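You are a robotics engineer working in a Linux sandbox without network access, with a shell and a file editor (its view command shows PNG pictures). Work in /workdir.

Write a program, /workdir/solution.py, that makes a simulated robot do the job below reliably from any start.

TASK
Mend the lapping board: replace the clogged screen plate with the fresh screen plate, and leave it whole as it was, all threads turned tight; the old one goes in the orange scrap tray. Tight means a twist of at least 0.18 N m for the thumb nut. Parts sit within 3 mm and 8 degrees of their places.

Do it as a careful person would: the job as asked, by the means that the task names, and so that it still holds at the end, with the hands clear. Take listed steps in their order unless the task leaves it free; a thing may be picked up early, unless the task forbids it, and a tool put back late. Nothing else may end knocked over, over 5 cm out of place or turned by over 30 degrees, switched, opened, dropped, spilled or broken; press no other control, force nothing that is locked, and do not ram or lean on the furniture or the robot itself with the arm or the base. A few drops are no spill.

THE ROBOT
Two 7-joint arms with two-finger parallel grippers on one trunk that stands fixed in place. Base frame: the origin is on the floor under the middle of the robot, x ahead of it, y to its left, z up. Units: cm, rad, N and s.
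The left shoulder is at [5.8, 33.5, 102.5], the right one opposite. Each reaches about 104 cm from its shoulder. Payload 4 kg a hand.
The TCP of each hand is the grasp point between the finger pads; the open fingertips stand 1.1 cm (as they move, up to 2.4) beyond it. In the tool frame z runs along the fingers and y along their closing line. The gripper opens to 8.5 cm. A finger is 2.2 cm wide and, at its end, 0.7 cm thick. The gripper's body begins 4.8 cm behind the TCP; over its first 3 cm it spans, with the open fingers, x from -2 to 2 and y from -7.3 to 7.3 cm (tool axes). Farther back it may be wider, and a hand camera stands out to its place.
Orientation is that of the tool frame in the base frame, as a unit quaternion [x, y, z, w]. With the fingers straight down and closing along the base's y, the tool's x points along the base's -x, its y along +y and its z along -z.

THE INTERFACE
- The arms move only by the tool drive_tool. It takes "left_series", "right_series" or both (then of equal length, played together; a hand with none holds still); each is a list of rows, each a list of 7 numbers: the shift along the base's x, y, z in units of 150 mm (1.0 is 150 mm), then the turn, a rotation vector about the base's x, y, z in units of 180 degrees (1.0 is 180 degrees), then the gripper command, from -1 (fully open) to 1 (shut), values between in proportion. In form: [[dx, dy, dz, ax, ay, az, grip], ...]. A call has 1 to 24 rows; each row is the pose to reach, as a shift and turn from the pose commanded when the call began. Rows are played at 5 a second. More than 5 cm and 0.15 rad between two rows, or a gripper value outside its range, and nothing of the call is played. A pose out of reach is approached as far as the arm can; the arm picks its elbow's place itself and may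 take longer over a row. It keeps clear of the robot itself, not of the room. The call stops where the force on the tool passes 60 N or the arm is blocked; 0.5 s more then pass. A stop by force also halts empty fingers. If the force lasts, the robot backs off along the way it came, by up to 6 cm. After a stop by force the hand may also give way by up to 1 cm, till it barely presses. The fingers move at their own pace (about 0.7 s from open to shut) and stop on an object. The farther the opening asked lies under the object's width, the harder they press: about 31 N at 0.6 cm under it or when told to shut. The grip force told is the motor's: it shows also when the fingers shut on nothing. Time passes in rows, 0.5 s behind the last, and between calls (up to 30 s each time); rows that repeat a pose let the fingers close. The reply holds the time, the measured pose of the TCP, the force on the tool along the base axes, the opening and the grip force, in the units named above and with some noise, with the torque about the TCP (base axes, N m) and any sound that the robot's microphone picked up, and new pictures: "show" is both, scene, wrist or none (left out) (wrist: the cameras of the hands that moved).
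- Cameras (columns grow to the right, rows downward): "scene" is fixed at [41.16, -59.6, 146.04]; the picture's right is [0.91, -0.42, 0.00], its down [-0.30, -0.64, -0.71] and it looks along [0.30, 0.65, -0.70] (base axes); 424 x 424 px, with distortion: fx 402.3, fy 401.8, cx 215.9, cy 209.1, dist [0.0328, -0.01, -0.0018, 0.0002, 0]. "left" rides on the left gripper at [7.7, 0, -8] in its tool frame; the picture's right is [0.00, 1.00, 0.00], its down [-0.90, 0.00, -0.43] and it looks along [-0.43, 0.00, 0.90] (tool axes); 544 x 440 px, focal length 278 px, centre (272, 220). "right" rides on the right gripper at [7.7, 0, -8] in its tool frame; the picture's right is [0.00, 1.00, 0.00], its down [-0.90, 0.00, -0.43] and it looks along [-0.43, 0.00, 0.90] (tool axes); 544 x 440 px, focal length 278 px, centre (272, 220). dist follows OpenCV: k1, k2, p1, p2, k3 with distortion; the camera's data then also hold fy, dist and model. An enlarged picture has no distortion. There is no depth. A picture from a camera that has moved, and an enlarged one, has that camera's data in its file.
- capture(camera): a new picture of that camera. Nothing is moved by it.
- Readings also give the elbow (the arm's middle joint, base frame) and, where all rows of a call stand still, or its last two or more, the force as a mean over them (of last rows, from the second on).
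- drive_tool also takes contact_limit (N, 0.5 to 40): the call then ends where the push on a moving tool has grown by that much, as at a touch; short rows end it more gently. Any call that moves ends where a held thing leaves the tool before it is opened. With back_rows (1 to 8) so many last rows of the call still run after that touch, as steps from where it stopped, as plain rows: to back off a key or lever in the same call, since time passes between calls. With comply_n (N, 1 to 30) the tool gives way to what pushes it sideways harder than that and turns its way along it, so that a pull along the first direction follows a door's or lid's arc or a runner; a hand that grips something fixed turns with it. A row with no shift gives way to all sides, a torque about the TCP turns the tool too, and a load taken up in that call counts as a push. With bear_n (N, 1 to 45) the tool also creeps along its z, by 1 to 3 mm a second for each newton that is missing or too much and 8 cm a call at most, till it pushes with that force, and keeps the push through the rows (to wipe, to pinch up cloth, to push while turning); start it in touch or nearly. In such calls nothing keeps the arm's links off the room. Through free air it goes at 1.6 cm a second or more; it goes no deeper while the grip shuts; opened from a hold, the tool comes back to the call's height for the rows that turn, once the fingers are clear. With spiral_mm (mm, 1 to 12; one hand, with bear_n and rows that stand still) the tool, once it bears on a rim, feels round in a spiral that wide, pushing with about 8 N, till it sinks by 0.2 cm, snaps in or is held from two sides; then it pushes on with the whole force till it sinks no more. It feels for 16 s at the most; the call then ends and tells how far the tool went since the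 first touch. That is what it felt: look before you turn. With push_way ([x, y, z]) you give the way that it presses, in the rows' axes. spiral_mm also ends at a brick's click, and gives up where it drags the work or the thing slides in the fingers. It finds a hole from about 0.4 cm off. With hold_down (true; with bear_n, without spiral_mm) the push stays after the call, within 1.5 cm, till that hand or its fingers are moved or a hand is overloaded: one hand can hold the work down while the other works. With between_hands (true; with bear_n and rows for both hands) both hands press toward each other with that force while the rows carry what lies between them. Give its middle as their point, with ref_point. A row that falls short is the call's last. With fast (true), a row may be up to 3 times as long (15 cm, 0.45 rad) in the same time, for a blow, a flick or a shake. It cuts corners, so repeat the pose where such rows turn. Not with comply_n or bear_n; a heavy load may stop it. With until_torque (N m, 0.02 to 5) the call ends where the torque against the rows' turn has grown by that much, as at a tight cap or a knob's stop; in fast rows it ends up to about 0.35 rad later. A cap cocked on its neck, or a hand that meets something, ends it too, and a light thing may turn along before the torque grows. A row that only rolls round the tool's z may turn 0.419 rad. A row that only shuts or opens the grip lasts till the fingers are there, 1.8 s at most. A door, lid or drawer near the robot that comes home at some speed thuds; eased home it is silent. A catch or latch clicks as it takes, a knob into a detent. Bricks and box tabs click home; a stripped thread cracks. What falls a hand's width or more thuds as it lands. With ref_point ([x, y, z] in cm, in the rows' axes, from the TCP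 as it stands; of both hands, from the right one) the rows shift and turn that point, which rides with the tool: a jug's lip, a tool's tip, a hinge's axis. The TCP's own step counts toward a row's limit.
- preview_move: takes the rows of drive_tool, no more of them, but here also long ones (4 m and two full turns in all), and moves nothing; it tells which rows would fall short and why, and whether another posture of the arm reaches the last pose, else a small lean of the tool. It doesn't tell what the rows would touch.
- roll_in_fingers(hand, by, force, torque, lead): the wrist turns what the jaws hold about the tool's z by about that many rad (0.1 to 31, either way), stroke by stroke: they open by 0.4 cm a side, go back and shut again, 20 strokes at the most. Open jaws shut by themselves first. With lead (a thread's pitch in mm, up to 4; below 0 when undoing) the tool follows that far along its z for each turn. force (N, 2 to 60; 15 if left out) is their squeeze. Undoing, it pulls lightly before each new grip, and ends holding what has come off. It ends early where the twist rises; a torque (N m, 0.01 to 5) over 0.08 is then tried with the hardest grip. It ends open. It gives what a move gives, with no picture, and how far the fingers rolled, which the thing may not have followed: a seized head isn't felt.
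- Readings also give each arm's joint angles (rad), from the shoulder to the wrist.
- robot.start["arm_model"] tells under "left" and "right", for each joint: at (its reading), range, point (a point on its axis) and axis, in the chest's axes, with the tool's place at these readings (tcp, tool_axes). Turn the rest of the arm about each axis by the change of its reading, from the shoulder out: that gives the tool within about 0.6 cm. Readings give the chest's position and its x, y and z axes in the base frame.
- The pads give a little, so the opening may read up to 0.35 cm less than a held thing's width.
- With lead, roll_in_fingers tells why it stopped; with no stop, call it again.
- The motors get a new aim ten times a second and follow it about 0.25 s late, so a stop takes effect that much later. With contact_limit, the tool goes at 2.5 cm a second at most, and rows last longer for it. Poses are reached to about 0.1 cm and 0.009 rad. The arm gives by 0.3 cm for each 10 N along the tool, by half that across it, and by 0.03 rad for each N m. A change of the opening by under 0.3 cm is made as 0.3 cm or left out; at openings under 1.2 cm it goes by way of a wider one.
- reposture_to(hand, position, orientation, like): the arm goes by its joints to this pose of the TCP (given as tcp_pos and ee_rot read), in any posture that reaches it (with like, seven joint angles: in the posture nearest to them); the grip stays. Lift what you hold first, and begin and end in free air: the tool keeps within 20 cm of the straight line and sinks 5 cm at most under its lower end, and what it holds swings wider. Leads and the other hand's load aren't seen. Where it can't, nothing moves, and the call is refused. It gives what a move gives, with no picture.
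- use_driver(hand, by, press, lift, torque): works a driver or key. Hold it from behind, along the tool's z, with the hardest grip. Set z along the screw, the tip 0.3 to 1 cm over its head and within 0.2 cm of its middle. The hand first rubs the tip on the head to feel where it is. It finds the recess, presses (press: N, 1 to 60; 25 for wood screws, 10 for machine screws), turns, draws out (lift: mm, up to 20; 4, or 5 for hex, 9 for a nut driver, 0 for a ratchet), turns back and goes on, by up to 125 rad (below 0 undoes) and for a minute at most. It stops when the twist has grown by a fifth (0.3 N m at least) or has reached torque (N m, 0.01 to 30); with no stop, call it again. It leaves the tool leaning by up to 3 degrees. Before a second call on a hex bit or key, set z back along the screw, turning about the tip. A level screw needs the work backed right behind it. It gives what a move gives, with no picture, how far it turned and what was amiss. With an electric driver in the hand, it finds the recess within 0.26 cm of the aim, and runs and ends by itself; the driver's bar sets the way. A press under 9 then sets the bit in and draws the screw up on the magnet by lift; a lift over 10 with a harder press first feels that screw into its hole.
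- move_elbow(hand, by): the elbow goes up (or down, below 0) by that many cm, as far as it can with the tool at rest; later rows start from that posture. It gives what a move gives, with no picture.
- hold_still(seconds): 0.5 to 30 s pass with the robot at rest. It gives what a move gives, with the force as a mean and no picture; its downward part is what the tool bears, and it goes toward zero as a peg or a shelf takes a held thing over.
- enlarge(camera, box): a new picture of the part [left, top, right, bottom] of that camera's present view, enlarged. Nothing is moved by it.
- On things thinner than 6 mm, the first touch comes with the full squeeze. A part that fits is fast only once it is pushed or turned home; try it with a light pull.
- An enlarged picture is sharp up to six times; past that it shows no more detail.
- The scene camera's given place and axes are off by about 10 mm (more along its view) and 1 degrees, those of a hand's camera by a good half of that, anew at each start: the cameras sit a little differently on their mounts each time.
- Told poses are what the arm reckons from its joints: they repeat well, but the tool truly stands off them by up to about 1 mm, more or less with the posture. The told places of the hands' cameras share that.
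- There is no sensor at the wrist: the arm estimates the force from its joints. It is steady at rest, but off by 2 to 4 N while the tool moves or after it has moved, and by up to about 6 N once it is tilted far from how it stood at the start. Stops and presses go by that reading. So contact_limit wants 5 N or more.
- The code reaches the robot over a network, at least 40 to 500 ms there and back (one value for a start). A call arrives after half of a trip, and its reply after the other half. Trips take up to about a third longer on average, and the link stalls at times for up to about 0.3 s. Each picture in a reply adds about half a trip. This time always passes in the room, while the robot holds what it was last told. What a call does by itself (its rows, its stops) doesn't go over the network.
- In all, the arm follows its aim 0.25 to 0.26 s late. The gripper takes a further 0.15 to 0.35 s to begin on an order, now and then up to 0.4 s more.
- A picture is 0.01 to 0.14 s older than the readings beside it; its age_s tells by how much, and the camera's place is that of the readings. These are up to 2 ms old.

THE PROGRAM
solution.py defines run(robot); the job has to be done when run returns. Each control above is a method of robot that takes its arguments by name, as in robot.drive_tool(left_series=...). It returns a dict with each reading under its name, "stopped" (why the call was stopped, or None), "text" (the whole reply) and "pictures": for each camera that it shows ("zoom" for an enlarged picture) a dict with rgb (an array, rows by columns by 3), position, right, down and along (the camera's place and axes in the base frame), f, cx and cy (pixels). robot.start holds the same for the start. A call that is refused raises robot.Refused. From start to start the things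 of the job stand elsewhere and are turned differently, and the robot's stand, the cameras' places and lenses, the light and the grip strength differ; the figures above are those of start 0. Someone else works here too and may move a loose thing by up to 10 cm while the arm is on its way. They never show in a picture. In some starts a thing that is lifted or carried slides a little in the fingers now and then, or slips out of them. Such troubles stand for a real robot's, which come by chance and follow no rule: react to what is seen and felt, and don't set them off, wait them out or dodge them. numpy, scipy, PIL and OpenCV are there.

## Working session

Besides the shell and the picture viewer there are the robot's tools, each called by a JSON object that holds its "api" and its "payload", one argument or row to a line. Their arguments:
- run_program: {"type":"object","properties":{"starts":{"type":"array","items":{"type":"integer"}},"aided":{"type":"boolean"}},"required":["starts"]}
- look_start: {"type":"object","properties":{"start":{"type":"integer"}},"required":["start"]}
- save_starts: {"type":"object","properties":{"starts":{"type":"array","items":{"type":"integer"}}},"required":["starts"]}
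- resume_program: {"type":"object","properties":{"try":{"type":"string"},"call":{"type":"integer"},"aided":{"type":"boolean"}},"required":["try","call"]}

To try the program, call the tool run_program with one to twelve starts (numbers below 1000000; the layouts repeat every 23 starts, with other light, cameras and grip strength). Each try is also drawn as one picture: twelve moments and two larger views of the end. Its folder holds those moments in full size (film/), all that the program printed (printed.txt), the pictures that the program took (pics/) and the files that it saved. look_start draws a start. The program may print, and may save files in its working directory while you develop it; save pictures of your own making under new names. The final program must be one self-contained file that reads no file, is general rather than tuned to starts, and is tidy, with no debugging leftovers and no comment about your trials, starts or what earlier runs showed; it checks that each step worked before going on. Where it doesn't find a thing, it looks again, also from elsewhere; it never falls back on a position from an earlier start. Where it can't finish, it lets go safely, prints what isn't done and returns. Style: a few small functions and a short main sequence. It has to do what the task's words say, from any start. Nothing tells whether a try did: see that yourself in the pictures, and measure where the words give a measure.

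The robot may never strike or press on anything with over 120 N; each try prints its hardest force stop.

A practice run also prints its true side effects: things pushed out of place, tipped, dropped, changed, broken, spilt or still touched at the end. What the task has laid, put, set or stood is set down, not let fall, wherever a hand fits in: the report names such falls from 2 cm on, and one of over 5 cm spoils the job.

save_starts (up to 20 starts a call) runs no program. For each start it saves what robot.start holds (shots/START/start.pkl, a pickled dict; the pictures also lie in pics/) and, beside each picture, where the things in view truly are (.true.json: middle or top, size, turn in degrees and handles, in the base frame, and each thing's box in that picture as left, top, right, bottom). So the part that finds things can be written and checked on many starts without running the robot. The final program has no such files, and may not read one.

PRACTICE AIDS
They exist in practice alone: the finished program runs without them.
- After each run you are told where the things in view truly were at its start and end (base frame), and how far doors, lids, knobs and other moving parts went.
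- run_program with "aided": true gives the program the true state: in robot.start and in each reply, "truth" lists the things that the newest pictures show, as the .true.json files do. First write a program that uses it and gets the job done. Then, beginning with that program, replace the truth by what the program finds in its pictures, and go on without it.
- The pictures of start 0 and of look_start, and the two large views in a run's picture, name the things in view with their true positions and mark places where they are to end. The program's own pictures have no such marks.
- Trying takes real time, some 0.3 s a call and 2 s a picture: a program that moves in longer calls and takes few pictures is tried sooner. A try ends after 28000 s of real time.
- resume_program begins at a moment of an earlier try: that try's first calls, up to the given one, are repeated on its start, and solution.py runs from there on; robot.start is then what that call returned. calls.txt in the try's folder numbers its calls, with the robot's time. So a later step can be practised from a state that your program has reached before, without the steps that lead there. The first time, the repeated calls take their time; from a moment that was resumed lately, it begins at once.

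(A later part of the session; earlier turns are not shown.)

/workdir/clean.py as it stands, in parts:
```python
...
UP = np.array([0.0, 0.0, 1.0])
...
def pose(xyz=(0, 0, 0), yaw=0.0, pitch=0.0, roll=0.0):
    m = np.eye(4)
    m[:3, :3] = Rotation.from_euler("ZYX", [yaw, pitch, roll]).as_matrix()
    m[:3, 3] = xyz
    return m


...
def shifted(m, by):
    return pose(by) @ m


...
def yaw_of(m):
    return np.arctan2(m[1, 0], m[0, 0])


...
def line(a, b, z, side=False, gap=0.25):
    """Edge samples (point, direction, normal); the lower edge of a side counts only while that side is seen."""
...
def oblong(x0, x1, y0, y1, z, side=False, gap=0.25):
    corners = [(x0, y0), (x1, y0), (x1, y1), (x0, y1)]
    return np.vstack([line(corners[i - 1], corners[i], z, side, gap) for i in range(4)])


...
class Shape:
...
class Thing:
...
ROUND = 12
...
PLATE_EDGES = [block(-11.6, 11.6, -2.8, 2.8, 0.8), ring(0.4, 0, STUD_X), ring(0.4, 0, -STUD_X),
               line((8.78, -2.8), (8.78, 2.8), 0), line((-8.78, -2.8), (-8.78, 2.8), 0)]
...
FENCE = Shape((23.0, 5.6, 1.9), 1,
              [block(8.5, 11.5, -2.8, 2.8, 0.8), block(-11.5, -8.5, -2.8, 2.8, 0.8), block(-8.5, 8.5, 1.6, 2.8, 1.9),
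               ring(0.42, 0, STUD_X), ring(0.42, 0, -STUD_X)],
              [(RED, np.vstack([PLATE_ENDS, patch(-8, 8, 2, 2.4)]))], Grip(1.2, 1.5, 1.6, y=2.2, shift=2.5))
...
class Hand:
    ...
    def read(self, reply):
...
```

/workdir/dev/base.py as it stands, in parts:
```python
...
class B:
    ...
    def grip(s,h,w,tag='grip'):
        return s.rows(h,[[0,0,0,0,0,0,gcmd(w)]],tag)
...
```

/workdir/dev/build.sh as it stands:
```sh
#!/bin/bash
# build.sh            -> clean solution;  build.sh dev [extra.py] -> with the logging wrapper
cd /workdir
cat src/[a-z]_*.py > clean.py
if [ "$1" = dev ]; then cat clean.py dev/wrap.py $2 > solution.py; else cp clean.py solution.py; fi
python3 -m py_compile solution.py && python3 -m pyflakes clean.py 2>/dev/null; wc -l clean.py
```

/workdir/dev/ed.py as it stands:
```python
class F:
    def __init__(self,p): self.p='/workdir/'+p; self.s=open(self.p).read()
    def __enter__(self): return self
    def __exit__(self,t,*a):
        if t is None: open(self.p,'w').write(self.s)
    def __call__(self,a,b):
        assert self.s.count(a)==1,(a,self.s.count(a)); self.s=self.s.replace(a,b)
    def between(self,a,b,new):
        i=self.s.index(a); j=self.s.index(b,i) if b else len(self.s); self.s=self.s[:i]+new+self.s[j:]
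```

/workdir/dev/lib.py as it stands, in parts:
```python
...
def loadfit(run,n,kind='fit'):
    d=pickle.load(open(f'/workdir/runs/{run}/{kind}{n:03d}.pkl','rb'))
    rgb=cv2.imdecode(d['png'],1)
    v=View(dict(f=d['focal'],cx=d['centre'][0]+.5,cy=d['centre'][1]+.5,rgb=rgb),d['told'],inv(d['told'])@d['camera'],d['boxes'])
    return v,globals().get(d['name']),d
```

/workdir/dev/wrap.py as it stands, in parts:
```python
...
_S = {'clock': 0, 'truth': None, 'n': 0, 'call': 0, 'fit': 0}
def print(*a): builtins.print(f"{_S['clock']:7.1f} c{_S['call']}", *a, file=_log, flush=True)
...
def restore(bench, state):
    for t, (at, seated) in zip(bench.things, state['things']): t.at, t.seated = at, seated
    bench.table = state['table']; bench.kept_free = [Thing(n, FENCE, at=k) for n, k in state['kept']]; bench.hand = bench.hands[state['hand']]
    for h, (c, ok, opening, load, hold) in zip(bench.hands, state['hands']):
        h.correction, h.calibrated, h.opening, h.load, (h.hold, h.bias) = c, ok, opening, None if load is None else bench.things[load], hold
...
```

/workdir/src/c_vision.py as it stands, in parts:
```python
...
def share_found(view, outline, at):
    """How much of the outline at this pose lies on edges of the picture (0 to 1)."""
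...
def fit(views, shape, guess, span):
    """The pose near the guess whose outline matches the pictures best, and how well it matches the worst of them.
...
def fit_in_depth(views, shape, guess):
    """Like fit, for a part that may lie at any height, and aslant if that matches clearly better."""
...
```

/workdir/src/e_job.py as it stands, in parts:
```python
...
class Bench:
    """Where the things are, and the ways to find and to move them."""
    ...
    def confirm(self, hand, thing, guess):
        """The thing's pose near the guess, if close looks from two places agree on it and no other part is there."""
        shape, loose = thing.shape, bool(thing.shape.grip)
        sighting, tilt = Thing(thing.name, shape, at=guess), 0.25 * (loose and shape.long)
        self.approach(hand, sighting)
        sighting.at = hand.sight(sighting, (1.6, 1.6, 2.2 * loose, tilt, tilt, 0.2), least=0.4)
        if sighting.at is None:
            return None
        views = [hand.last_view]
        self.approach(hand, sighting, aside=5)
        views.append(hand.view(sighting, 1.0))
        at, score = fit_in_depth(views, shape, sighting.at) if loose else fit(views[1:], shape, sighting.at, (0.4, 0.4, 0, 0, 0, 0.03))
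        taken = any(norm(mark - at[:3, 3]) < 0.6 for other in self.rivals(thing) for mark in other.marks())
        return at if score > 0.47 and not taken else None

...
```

View /workdir/m.png

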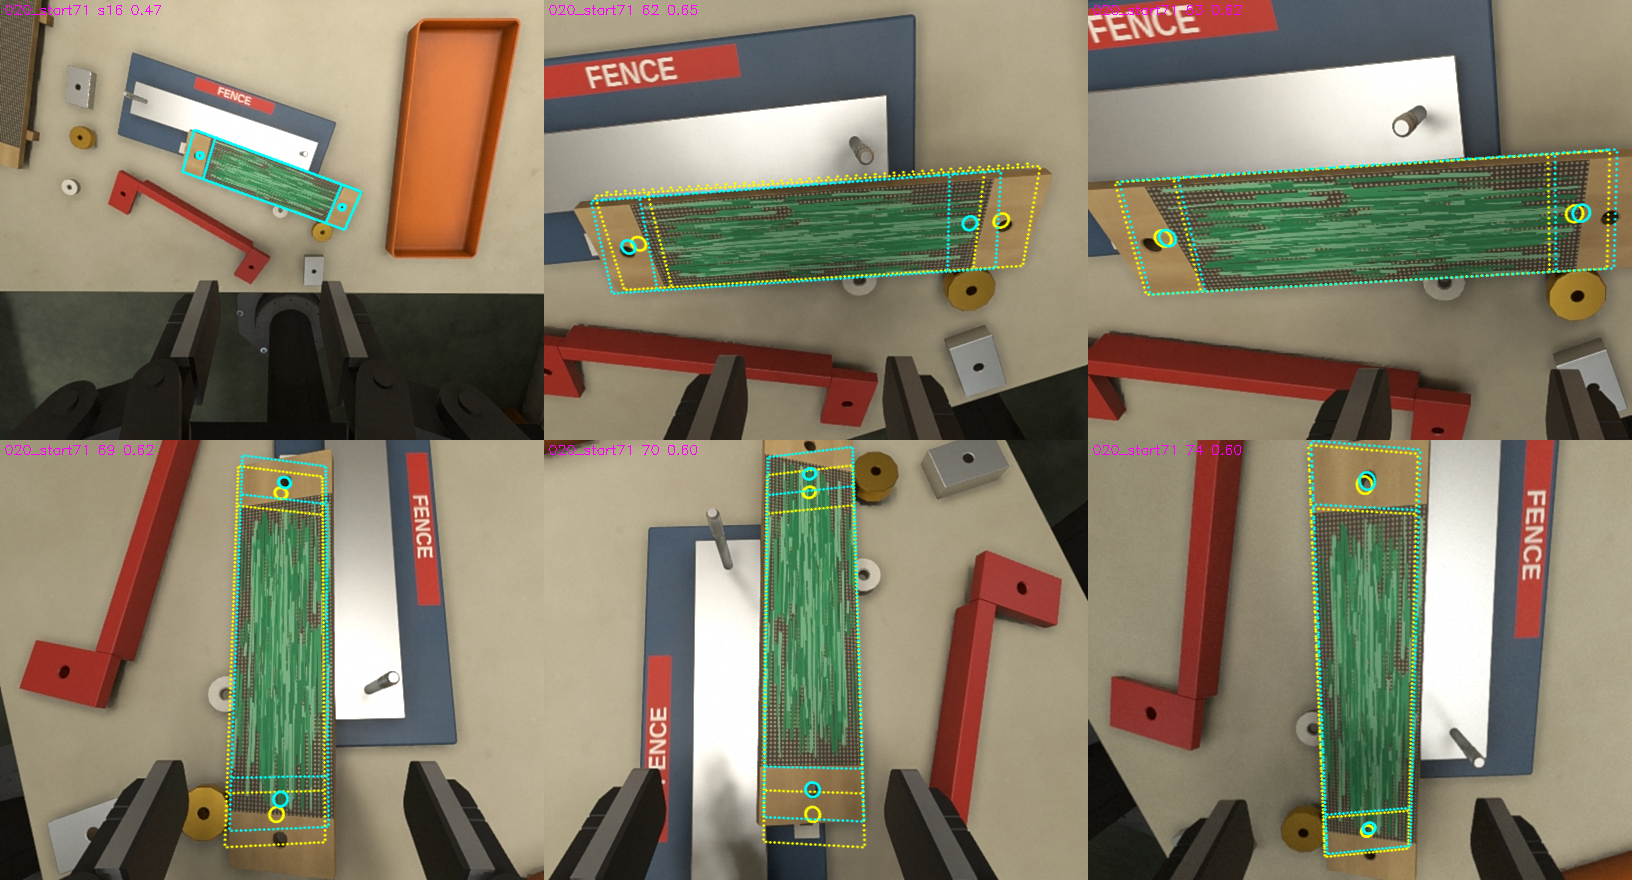

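```bash
cd /workdir && cat > /tmp/t.py <<'EOF'
exec(open('/workdir/dev/lib.py').read())
import time
def P(at): return np.round(at[:3,3],2).tolist(), np.round(np.degrees(Rotation.from_matrix(at[:3,:3]).as_euler('ZYX')),1).tolist()
v,s,d=loadfit('020_start71',62); w,_,e=loadfit('020_start71',63)
g=d['guess']; print(P(g))
for span in ((1.6,1.6,2.2,0.25,0.25,0.2),(1.6,1.6,2.2,0.5,0.25,0.2),(1.6,1.6,2.2,0.5,0.12,0.08),(1.6,1.6,2.2,0,0,0.2)):
    t0=time.time(); at,sc=fit([v],s,g,span); print(span,round(sc,2),P(at),round(time.time()-t0,1))
    t0=time.time(); at,sc=fit([v,w],s,g,span); print('   joint',round(sc,2),P(at),round(time.time()-t0,1))
for roll in (-0.5,-0.35,-0.2,0,0.2):
  for z in (0,1.5):
    at,sc=fit([v],s,shifted(g,z*UP)@pose(roll=roll),(1.2,1.2,1,0.12,0.12,0.05)); print(roll,z,round(sc,2),P(at))
EOF
python3 /tmp/t.py
```

```text
([65.43, 6.85, 75.3], [70.2, 0.0, 0.0])
(1.6, 1.6, 2.2, 0.25, 0.25, 0.2) 0.65 ([65.4, 8.2, 74.19], [70.6, 0.2, 9.1]) 0.2
   joint 0.72 ([65.42, 7.08, 76.28], [70.4, -0.3, -14.6]) 0.5
(1.6, 1.6, 2.2, 0.5, 0.25, 0.2) 0.65 ([64.76, 6.47, 73.38], [72.5, 8.9, -27.6]) 0.5
   joint 0.57 ([65.24, 6.97, 74.9], [71.6, 6.5, -26.8]) 1.0
(1.6, 1.6, 2.2, 0.5, 0.12, 0.08) 0.57 ([64.8, 6.46, 73.76], [73.0, 6.1, -27.1]) 0.6
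   joint 0.54 ([64.36, 5.58, 73.1], [69.0, -7.3, -26.5]) 1.1
(1.6, 1.6, 2.2, 0, 0, 0.2) 0.57 ([65.09, 6.58, 75.04], [70.5, 0.0, 0.0]) 0.4
   joint 0.57 ([65.09, 6.55, 75.09], [70.5, 0.0, 0.0]) 1.1
-0.5 0 0.76 ([65.42, 7.11, 76.27], [70.6, -0.0, -15.4])
-0.5 1.5 0.76 ([65.42, 7.11, 76.27], [70.6, -0.0, -15.4])
-0.35 0 0.77 ([65.43, 7.1, 76.27], [70.5, -0.0, -15.1])
-0.35 1.5 0.62 ([65.67, 7.0, 76.4], [70.5, -0.1, -9.4])
-0.2 0 0.66 ([65.45, 7.0, 76.27], [69.8, -1.3, -13.3])
-0.2 1.5 0.76 ([65.43, 7.1, 76.27], [70.5, -0.0, -14.9])
0 0 0.62 ([65.59, 7.02, 76.15], [70.5, -0.1, -7.5])
0 1.5 0.63 ([65.64, 7.04, 76.27], [70.6, 0.1, -8.2])
0.2 0 0.67 ([65.38, 8.17, 74.12], [70.6, 0.2, 10.9])
0.2 1.5 0.5 ([65.37, 6.8, 76.28], [69.8, -3.8, 11.5])
```

```bash
cd /workdir && cat > /tmp/t.py <<'EOF'
exec(open('/workdir/dev/lib.py').read())
import time
def P(at): return np.round(at[:3,3],2).tolist(), np.round(np.degrees(Rotation.from_matrix(at[:3,:3]).as_euler('ZYX')),1).tolist()
v,s,d=loadfit('020_start71',62); w,_,e=loadfit('020_start71',63)
g=d['guess']
def mk(gap):
    E=[line((-11.6,-2.8),(11.6,-2.8),0,gap=gap),line((11.6,2.8),(-11.6,2.8),0,gap=gap),line((11.6,-2.8),(11.6,2.8),0),line((-11.6,2.8),(-11.6,-2.8),0),oblong(-11.6,11.6,-2.8,2.8,-0.8,True,2*gap)]+PLATE_EDGES[1:]
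    return Shape(s.size,2,E,s.tints,s.grip)
def depth(views,shape,guess):
    best=guess,0
    for roll in (0,-0.3,0.3):
        at=guess@pose(roll=roll)
        for span in ((1.4,1.4,1.8,0.15,0.15,0.08),(0.5,0.5,0.5,0.15,0.04,0.02)):
            at,_=fit(views,shape,at,span)
        score = min(fit([view], shape, at, (0.1, 0.1, 0, 0, 0, 0.01))[1] for view in views)
        if score>best[1]: best=at,score
    return best
rng=np.random.default_rng(0)
for gap in (0.25,0.7):
    sh=mk(gap)
    print('gap',gap,'false',[round(share_found(u,sh.edges,e['at']),2) for u in (v,w)])
    for k in range(6):
        gg=shifted(g,rng.uniform(-0.6,0.6,3)+(0,0,1.7*(k%2)))@pose(yaw=rng.uniform(-.04,.04))
        t0=time.time(); at,sc=depth([v,w],sh,gg); print('  ',round(sc,2),P(at),round(time.time()-t0,1))
EOF
python3 /tmp/t.py
```

```text
gap 0.25 false [np.float64(0.62), np.float64(0.65)]
   0.74 ([65.4, 7.09, 76.27], [70.4, -0.3, -15.0]) 4.6
   0.74 ([65.4, 7.09, 76.27], [70.5, -0.2, -15.1]) 4.5
   0.74 ([65.4, 7.09, 76.27], [70.5, -0.3, -15.1]) 4.5
   0.74 ([65.4, 7.09, 76.27], [70.4, -0.3, -14.9]) 4.8
   0.74 ([65.4, 7.09, 76.27], [70.4, -0.3, -15.0]) 4.5
   0.74 ([65.4, 7.09, 76.27], [70.4, -0.3, -15.0]) 5.0
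gap 0.7 false [np.float64(0.49), np.float64(0.52)]
   0.74 ([65.41, 7.09, 76.28], [70.4, -0.3, -14.9]) 4.5
   0.74 ([65.41, 7.09, 76.28], [70.4, -0.3, -14.9]) 4.5
   0.74 ([65.41, 7.09, 76.28], [70.4, -0.3, -14.9]) 4.6
   0.74 ([65.41, 7.09, 76.28], [70.4, -0.3, -14.9]) 4.4
   0.74 ([65.41, 7.09, 76.28], [70.4, -0.3, -14.9]) 4.6
   0.74 ([65.41, 7.09, 76.28], [70.4, -0.3, -14.9]) 4.6
```

```bash
cd /workdir && cat > /tmp/e.py <<'EOF'
from ed import F
with F('src/c_vision.py') as r:
    r.between('''    best = guess, 0.0
    for tilt in (0, 0.15''','''        score = min(fit([view], shape, at, (0.1''','''    best, pitch = (guess, 0.0), 0.15 if shape.long else 0.45
    for roll, aslant in ((0, False), (0, True), (-0.3, True), (0.3, True)):
        at = guess @ pose(roll=roll)
        for span in ((1.2, 1.2, 1.8, 0.15, pitch, 0.08), (0.4, 0.4, 0.5, 0.15, pitch / 3, 0.02)):
            at, _ = fit(views, shape, at, np.multiply(span, (1, 1, 1, aslant, aslant, 1)))
''')
    r('score > best[1] + 0.08','score > best[1] + 0.05')
with F('src/e_job.py') as r:
    r('''        sighting, tilt = Thing(thing.name, shape, at=guess), 0.25 * (loose and shape.long)
''','''        sighting = Thing(thing.name, shape, at=guess)
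''')
    r('(1.6, 1.6, 2.2 * loose, tilt, tilt, 0.2), least=0.4)','(1.6, 1.6, 2.2 * loose, 0, 0, 0.2), least=0.3)')
    r('''    """The thing's pose as it will be once the fingers have shut on it, which takes out its roll."""
    if thing.shape.turns == ROUND:
        return thing.at
    y = thing.shape.grip.y
''','''    """The thing's pose as it will be once the fingers have shut on it: they right the tipped fence."""
    if thing.shape is not FENCE:
        return thing.at
    y = FENCE.grip.y
''')
EOF
PYTHONPATH=dev python3 /tmp/e.py; grep -h "FENCE" runs/020_start71/log.txt | cut -c1-150; grep -h "CLAMP" runs/020_start71/log.txt | sed -n 1,16p | cut -c1-190
```

```text
  503.1 c176   fit36 FENCE 0.67 [72.17, 12.76, 79.0] [-107.6, 0.0, 0.0] d=[0.02, -0.0, 0.0] [0.0, 0.0, 0.1] | true [72.2, 12.8, 78.0] yaw -108.0 tilt 
  515.5 c183   fit37 FENCE 0.79 [72.16, 12.76, 79.08] [-107.6, -0.8, 0.3] d=[0.0, -0.0, 0.1] [0.0, -1.0, -0.1] | true [72.2, 12.8, 78.1] yaw -108.0 ti
  522.2 c186   fit38 FENCE 0.80 [59.0, 18.02, 84.06] [-120.0, -0.6, 0.0] d=[-0.04, 0.01, -0.07] [-0.0, -0.6, 0.2] | true [58.9, 18.0, 83.2] yaw -120.0
  536.2 c192   fit39 FENCE 0.68 [58.66, 18.27, 75.45] [-120.3, 0.0, 14.0] d=[0.05, -0.04, 0.0] [0.0, 0.0, -0.1] | true [58.9, 18.2, 74.5] yaw -120.0 t
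  540.6 c195   fit41 CLAMP 0.74 [69.08, 3.23, 78.2] [-17.8, 0.0, 0.0] d=[-0.03, -0.15, 0.0] [0.0, 0.0, 0.1] | true [69.1, 3.3, 77.6] yaw -108.0 tilt 0
  550.9 c200   fit42 CLAMP 0.67 [69.14, 3.18, 78.18] [-17.7, -0.2, 0.4] d=[0.07, 0.01, -0.02] [-0.0, -0.2, 0.0] | true [69.1, 3.2, 77.6] yaw -108.0 tilt 0
  571.7 c210   search14 CLAMP z=75.7 [(0.8, [61.1, 9.3]), (0.52, [69.7, 2.8]), (0.46, [58.7, 0.0])] 0.4s
  571.7 c210   search15 CLAMP z=78.2 [(0.67, [61.8, 8.7]), (0.52, [69.6, 2.8]), (0.49, [75.1, 22.2])] 0.4s
  575.2 c212   fit43 CLAMP 0.90 [60.92, 9.49, 75.06] [165.7, 0.0, 0.0] d=[0.23, -0.15, -0.64] [0.0, 0.0, 1.6] | true [60.9, 9.4, 74.6] yaw -104.0 tilt 180
  577.7 c214   fit44 CLAMP* 0.72 [60.92, 9.5, 75.12] [165.7, 0.0, 0.0] d=[0.0, -0.01, 0.05] [0.0, 0.0, 0.0] | true [60.9, 9.4, 74.6] yaw -104.0 tilt 180
  577.7 c214   fit45 CLAMP 0.88 [60.92, 9.49, 75.12] [165.7, 0.0, 0.0] d=[-0.0, 0.01, 0.0] [0.0, 0.0, -0.0] | true [60.9, 9.4, 74.6] yaw -104.0 tilt 180
  577.7 c214   fit46 CLAMP 0.74 [60.91, 9.5, 75.12] [165.7, 0.0, 0.0] d=[0.01, -0.01, 0.0] [0.0, 0.0, 0.0] | true [60.9, 9.4, 74.6] yaw -104.0 tilt 180
  577.7 c214   fit47 CLAMP* 0.73 [60.92, 9.5, 75.13] [165.6, 0.7, 0.8] d=[0.0, -0.01, 0.06] [0.8, 0.7, -0.1] | true [60.9, 9.4, 74.6] yaw -104.0 tilt 180
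  577.7 c214   fit48 CLAMP 0.88 [60.92, 9.49, 75.13] [165.7, 0.7, 0.8] d=[-0.0, 0.01, 0.0] [-0.0, -0.0, 0.1] | true [60.9, 9.4, 74.6] yaw -104.0 tilt 180
  577.7 c214   fit49 CLAMP 0.75 [60.9, 9.5, 75.13] [165.5, 0.7, 0.8] d=[0.01, -0.0, -0.0] [-0.0, -0.0, -0.0] | true [60.9, 9.4, 74.6] yaw -104.0 tilt 180
  581.6 c216   fit50 CLAMP 0.75 [60.89, 9.5, 75.12] [165.7, 0.0, 0.0] d=[0.03, -0.0, 0.0] [0.0, 0.0, -0.0] | true [60.9, 9.4, 74.6] yaw -104.0 tilt 180
  591.3 c220   fit51 CLAMP 0.76 [60.87, 9.5, 75.06] [165.8, -0.5, -0.1] d=[0.03, -0.03, -0.06] [-0.0, -0.6, 0.1] | true [60.9, 9.4, 74.6] yaw -104.0 tilt 180
  599.4 c223   fit52 CLAMP 0.76 [52.46, 1.08, 83.44] [-179.9, -1.0, 0.2] d=[0.03, -0.03, -0.04] [0.0, -1.1, 0.0] | true [52.5, 1.0, 83.0] yaw -90.0 tilt 180
  616.8 c232   fit53 CLAMP 0.64 [52.52, 0.93, 75.2] [-180.0, 0.0, 0.0] d=[-0.02, -0.03, 0.0] [0.0, 0.0, 0.0] | true [52.5, 1.0, 83.0] yaw -90.0 tilt 180
  620.8 c235   fit55 CLAMP 0.74 [75.14, 22.35, 78.2] [-17.9, 0.0, 0.0] d=[-0.05, 0.0, 0.0] [0.0, 0.0, -0.2] | true [75.2, 22.3, 77.6] yaw -108.0 tilt 0
```

```bash
cd /workdir && cat > dev/t_joint.py <<'EOF'
exec(open('/workdir/dev/lib.py').read())
import time
def P(at): return np.round(at[:3,3],2).tolist(), np.round(np.degrees(Rotation.from_matrix(at[:3,:3]).as_euler('ZYX')),1).tolist()
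cases=[('019_start71',a,b,None) for a,b in ((58,59),(64,65),(18,19),(28,29),(48,49),(60,61),(62,63),(66,67))]+[('020_start71',62,63,None),('020_start71',43,44,None),('020_start71',39,39,76.4)]
for run,a,b,z in cases:
    v,s,d=loadfit(run,a); w,_,e=loadfit(run,b)
    g=d['guess'] if z is None else pose((*d['guess'][:2,3],z),yaw_of(d['guess']))
    t0=time.time()
    at1,sc1=fit([v],s,g,(1.6,1.6,2.2,0,0,0.2))
    at,sc=fit_in_depth([v,w],s,at1)
    print(a,d['name'],'single',round(sc1,2),P(at1),'joint',round(sc,2),P(at),round(time.time()-t0,1))
EOF
python3 dev/t_joint.py
```

```text
58 CLAMP single 0.58 ([62.64, 4.56, 75.43], [110.9, 0.0, 0.0]) joint 0.8 ([62.65, 4.57, 76.0], [109.8, 14.6, -17.9]) 4.5
64 CLAMP single 0.58 ([62.66, 4.57, 75.38], [110.9, 0.0, 0.0]) joint 0.77 ([62.67, 4.59, 76.0], [109.9, 14.5, -18.0]) 4.5
18 NUT single 0.78 ([69.02, 3.28, 81.8], [0.0, 0.0, 0.0]) joint 0.65 ([69.06, 3.25, 81.83], [0.0, 0.0, 0.0]) 5.2
28 COLLAR single 0.9 ([69.06, 3.33, 79.67], [0.0, 0.0, 0.0]) joint 0.7 ([69.07, 3.33, 79.71], [0.0, 0.0, 0.0]) 6.9
48 FENCE single 0.77 ([72.05, 12.83, 78.83], [-107.5, 0.0, 0.0]) joint 0.79 ([72.04, 12.82, 78.88], [-107.5, 0.3, 2.2]) 5.1
60 CLAMP single 0.45 ([70.93, 1.25, 77.23], [162.3, 0.0, 0.0]) joint 0.42 ([71.23, 0.8, 75.26], [162.3, 0.0, 0.0]) 3.9
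62 CLAMP single 0.54 ([53.5, 8.05, 76.9], [163.9, 0.0, 0.0]) joint 0.45 ([53.94, 7.75, 76.04], [165.7, 12.3, -16.6]) 4.2
66 CLAMP single 0.64 ([68.45, 3.23, 77.11], [162.3, 0.0, 0.0]) joint 0.53 ([68.47, 3.23, 77.22], [162.4, 0.0, 0.0]) 3.7
62 OLD_PLATE single 0.57 ([65.09, 6.58, 75.04], [70.5, 0.0, 0.0]) joint 0.74 ([65.4, 7.09, 76.27], [70.5, -0.3, -15.1]) 5.9
43 CLAMP single 0.9 ([60.92, 9.49, 75.06], [165.7, 0.0, 0.0]) joint 0.74 ([60.92, 9.5, 75.12], [165.7, 0.0, 0.0]) 3.9
39 FENCE single 0.5 ([58.67, 18.26, 75.26], [-120.4, 0.0, 0.0]) joint 0.72 ([58.68, 18.31, 75.42], [-120.3, -0.7, 13.1]) 4.3
```

```bash
cd /workdir && sed -i 's/return at if score > 0.47 and/return at if score > 0.5 and/' src/e_job.py && ls runs/020_start71/state*; ls dev; grep -n "restore" dev/*.py dev/*.sh | head; sed -n 249,254p runs/020_start71/calls.txt | cut -c1-150; head -3 runs/020_start71/calls.txt | cut -c1-150
```

```text
runs/020_start71/state0011.pkl
runs/020_start71/state0023.pkl
runs/020_start71/state0035.pkl
runs/020_start71/state0053.pkl
runs/020_start71/state0089.pkl
runs/020_start71/state0111.pkl
runs/020_start71/state0149.pkl
runs/020_start71/state0171.pkl
runs/020_start71/state0192.pkl
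runs/020_start71/state0232.pkl
runs/020_start71/state0251.pkl
base.py
brief.sh
build.sh
cal.pkl
e1.py
e2.py
e3.py
e4.py
e5.py
e6.py
e7.py
e8.py
ed.py
faults.py
inhand.py
lib.py
mont.py
moves.py
ortho.py
part.sh
sf.py
show.sh
srch.py
t1.py
t2.py
t3.py
t4.py
t5.py
t6.py
t7.py
t8.py
t_joint.py
wrap.py
x.py
x1.py
x2.py
x3.py
x4.py
x5.py
dev/wrap.py:95:def restore(bench, state):
249 652.0 s drive_tool
250 653.7 s drive_tool
251 654.0 s enlarge
252 656.4 s drive_tool
253 659.0 s drive_tool
254 663.2 s drive_tool
1 8.4 s reposture_to
2 14.1 s drive_tool
3 16.4 s drive_tool
```

```bash
cd /workdir && cat > dev/resume.py <<'EOF'
# resume.py RUN CALL faults.py : dev build that restores the state saved at CALL (resume at the last drive_tool before it)
import sys, base64, zlib, subprocess
run, call, faults = sys.argv[1], int(sys.argv[2]), sys.argv[3]
blob = base64.b64encode(zlib.compress(open(f'/workdir/runs/{run}/state{call:04d}.pkl', 'rb').read())).decode()
x = open(faults).read() + open('/workdir/dev/faults.py').read() + f'''
import base64, zlib
_S['call'] = {call}
Bench.prepare = lambda self: restore(self, pickle.loads(zlib.decompress(base64.b64decode("{blob}"))))
Bench.keep_room_for = lambda self, thing: None
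_dn = Bench.draw_near
Bench.draw_near = lambda self: _dn(self) if any(n.seated for n in self.nuts) else None
_unc = uncover
def uncover(bench, part):
    if part is not bench.old or bench.old.seated: _unc(bench, part)
'''
open('/workdir/dev/x.py', 'w').write(x)
subprocess.run(['/workdir/dev/build.sh', 'dev', 'dev/x.py'])
EOF
cat > dev/x5.py <<'EOF'
DROPS = {('clogged screen plate', 1): (6, (-5, -6))}
SHIFTS = {0: (-5, 7, 0.5), 3: (4, -8, 0.4)}
SKIPS, BLIND = [2, 4, 6], [7]
EOF
python3 dev/resume.py 020_start71 251 dev/x5.py
```

```text
1195 clean.py
```

{"api": "resume_program", "payload": {
  "try": "020_start71",
  "call": 250,
  "aided": true
}}

```text
start 71: the program ran to its end; ended at 1588 s after 380 calls; force stops 0; side effects: none; picture: runs/021_start71/film.png
truly, at the start (base frame, cm): lapping board middle [72.3, 12.7, 77.5], turned -108.0 degrees; fresh screen plate middle [78.9, 38.9, 75.6], turned -18.0 degrees; guide fence middle [72.3, 12.7, 78.0], turned -108.0 degrees; screen clamp middle [75.4, 22.2, 77.6], turned -108.0 degrees; nylon collar middle [75.4, 22.2, 79.4], turned -108.0 degrees; screen clamp middle [69.1, 3.2, 77.6], turned -108.0 degrees; nylon collar middle [69.1, 3.2, 79.4], turned -108.0 degrees; thumb nut middle [75.4, 22.2, 80.5], turned -108.0 degrees; thumb nut middle [69.1, 3.2, 80.5], turned -108.0 degrees; clogged screen plate middle [72.3, 12.7, 76.6], turned -108.0 degrees; orange scrap tray top [69.5, -15.0, 74.4], turned -90.0 degrees; scrap tray middle [69.5, -15.0, 75.4], turned -90.0 degrees; wax band pattern middle [64.9, -33.7, 76.3], turned -90.0 degrees; wax signet pattern middle [69.5, -33.7, 76.4], turned -90.0 degrees; wax band pattern middle [64.9, -37.9, 76.3], turned -90.0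 degrees; wax signet pattern middle [69.5, -37.9, 76.4], turned -90.0 degrees
truly, at the end (base frame, cm): lapping board middle [72.2, 12.8, 77.5], turned -108.0 degrees; fresh screen plate middle [72.2, 12.8, 76.6], turned 72.0 degrees; guide fence middle [72.2, 12.7, 78.0], turned -108.0 degrees; screen clamp middle [75.3, 22.4, 77.6], turned -108.0 degrees; nylon collar middle [75.2, 22.2, 79.4], turned -100.0 degrees; screen clamp middle [69.0, 3.2, 77.6], turned -107.0 degrees; nylon collar middle [54.3, 8.1, 74.4], turned -176.0 degrees; thumb nut middle [75.2, 22.3, 80.5], turned 37.0 degrees; thumb nut middle [69.1, 3.3, 80.5], turned 54.0 degrees; clogged screen plate middle [69.7, -14.9, 74.8], turned 180.0 degrees; orange scrap tray top [69.5, -15.0, 74.4], turned -90.0 degrees; wax band pattern middle [64.9, -42.1, 76.3], turned -90.0 degrees; wax band pattern middle [64.9, -37.9, 76.3], turned -90.0 degrees; wax band pattern middle [64.9, -33.7, 76.3], turned -90.0 degrees; wax signet pattern middle [69.5, -42.1, 76.4], turned -90.0 degrees; wax signet pattern middle [69.5, -37.9, 76.4], turned -90.0 degrees
```

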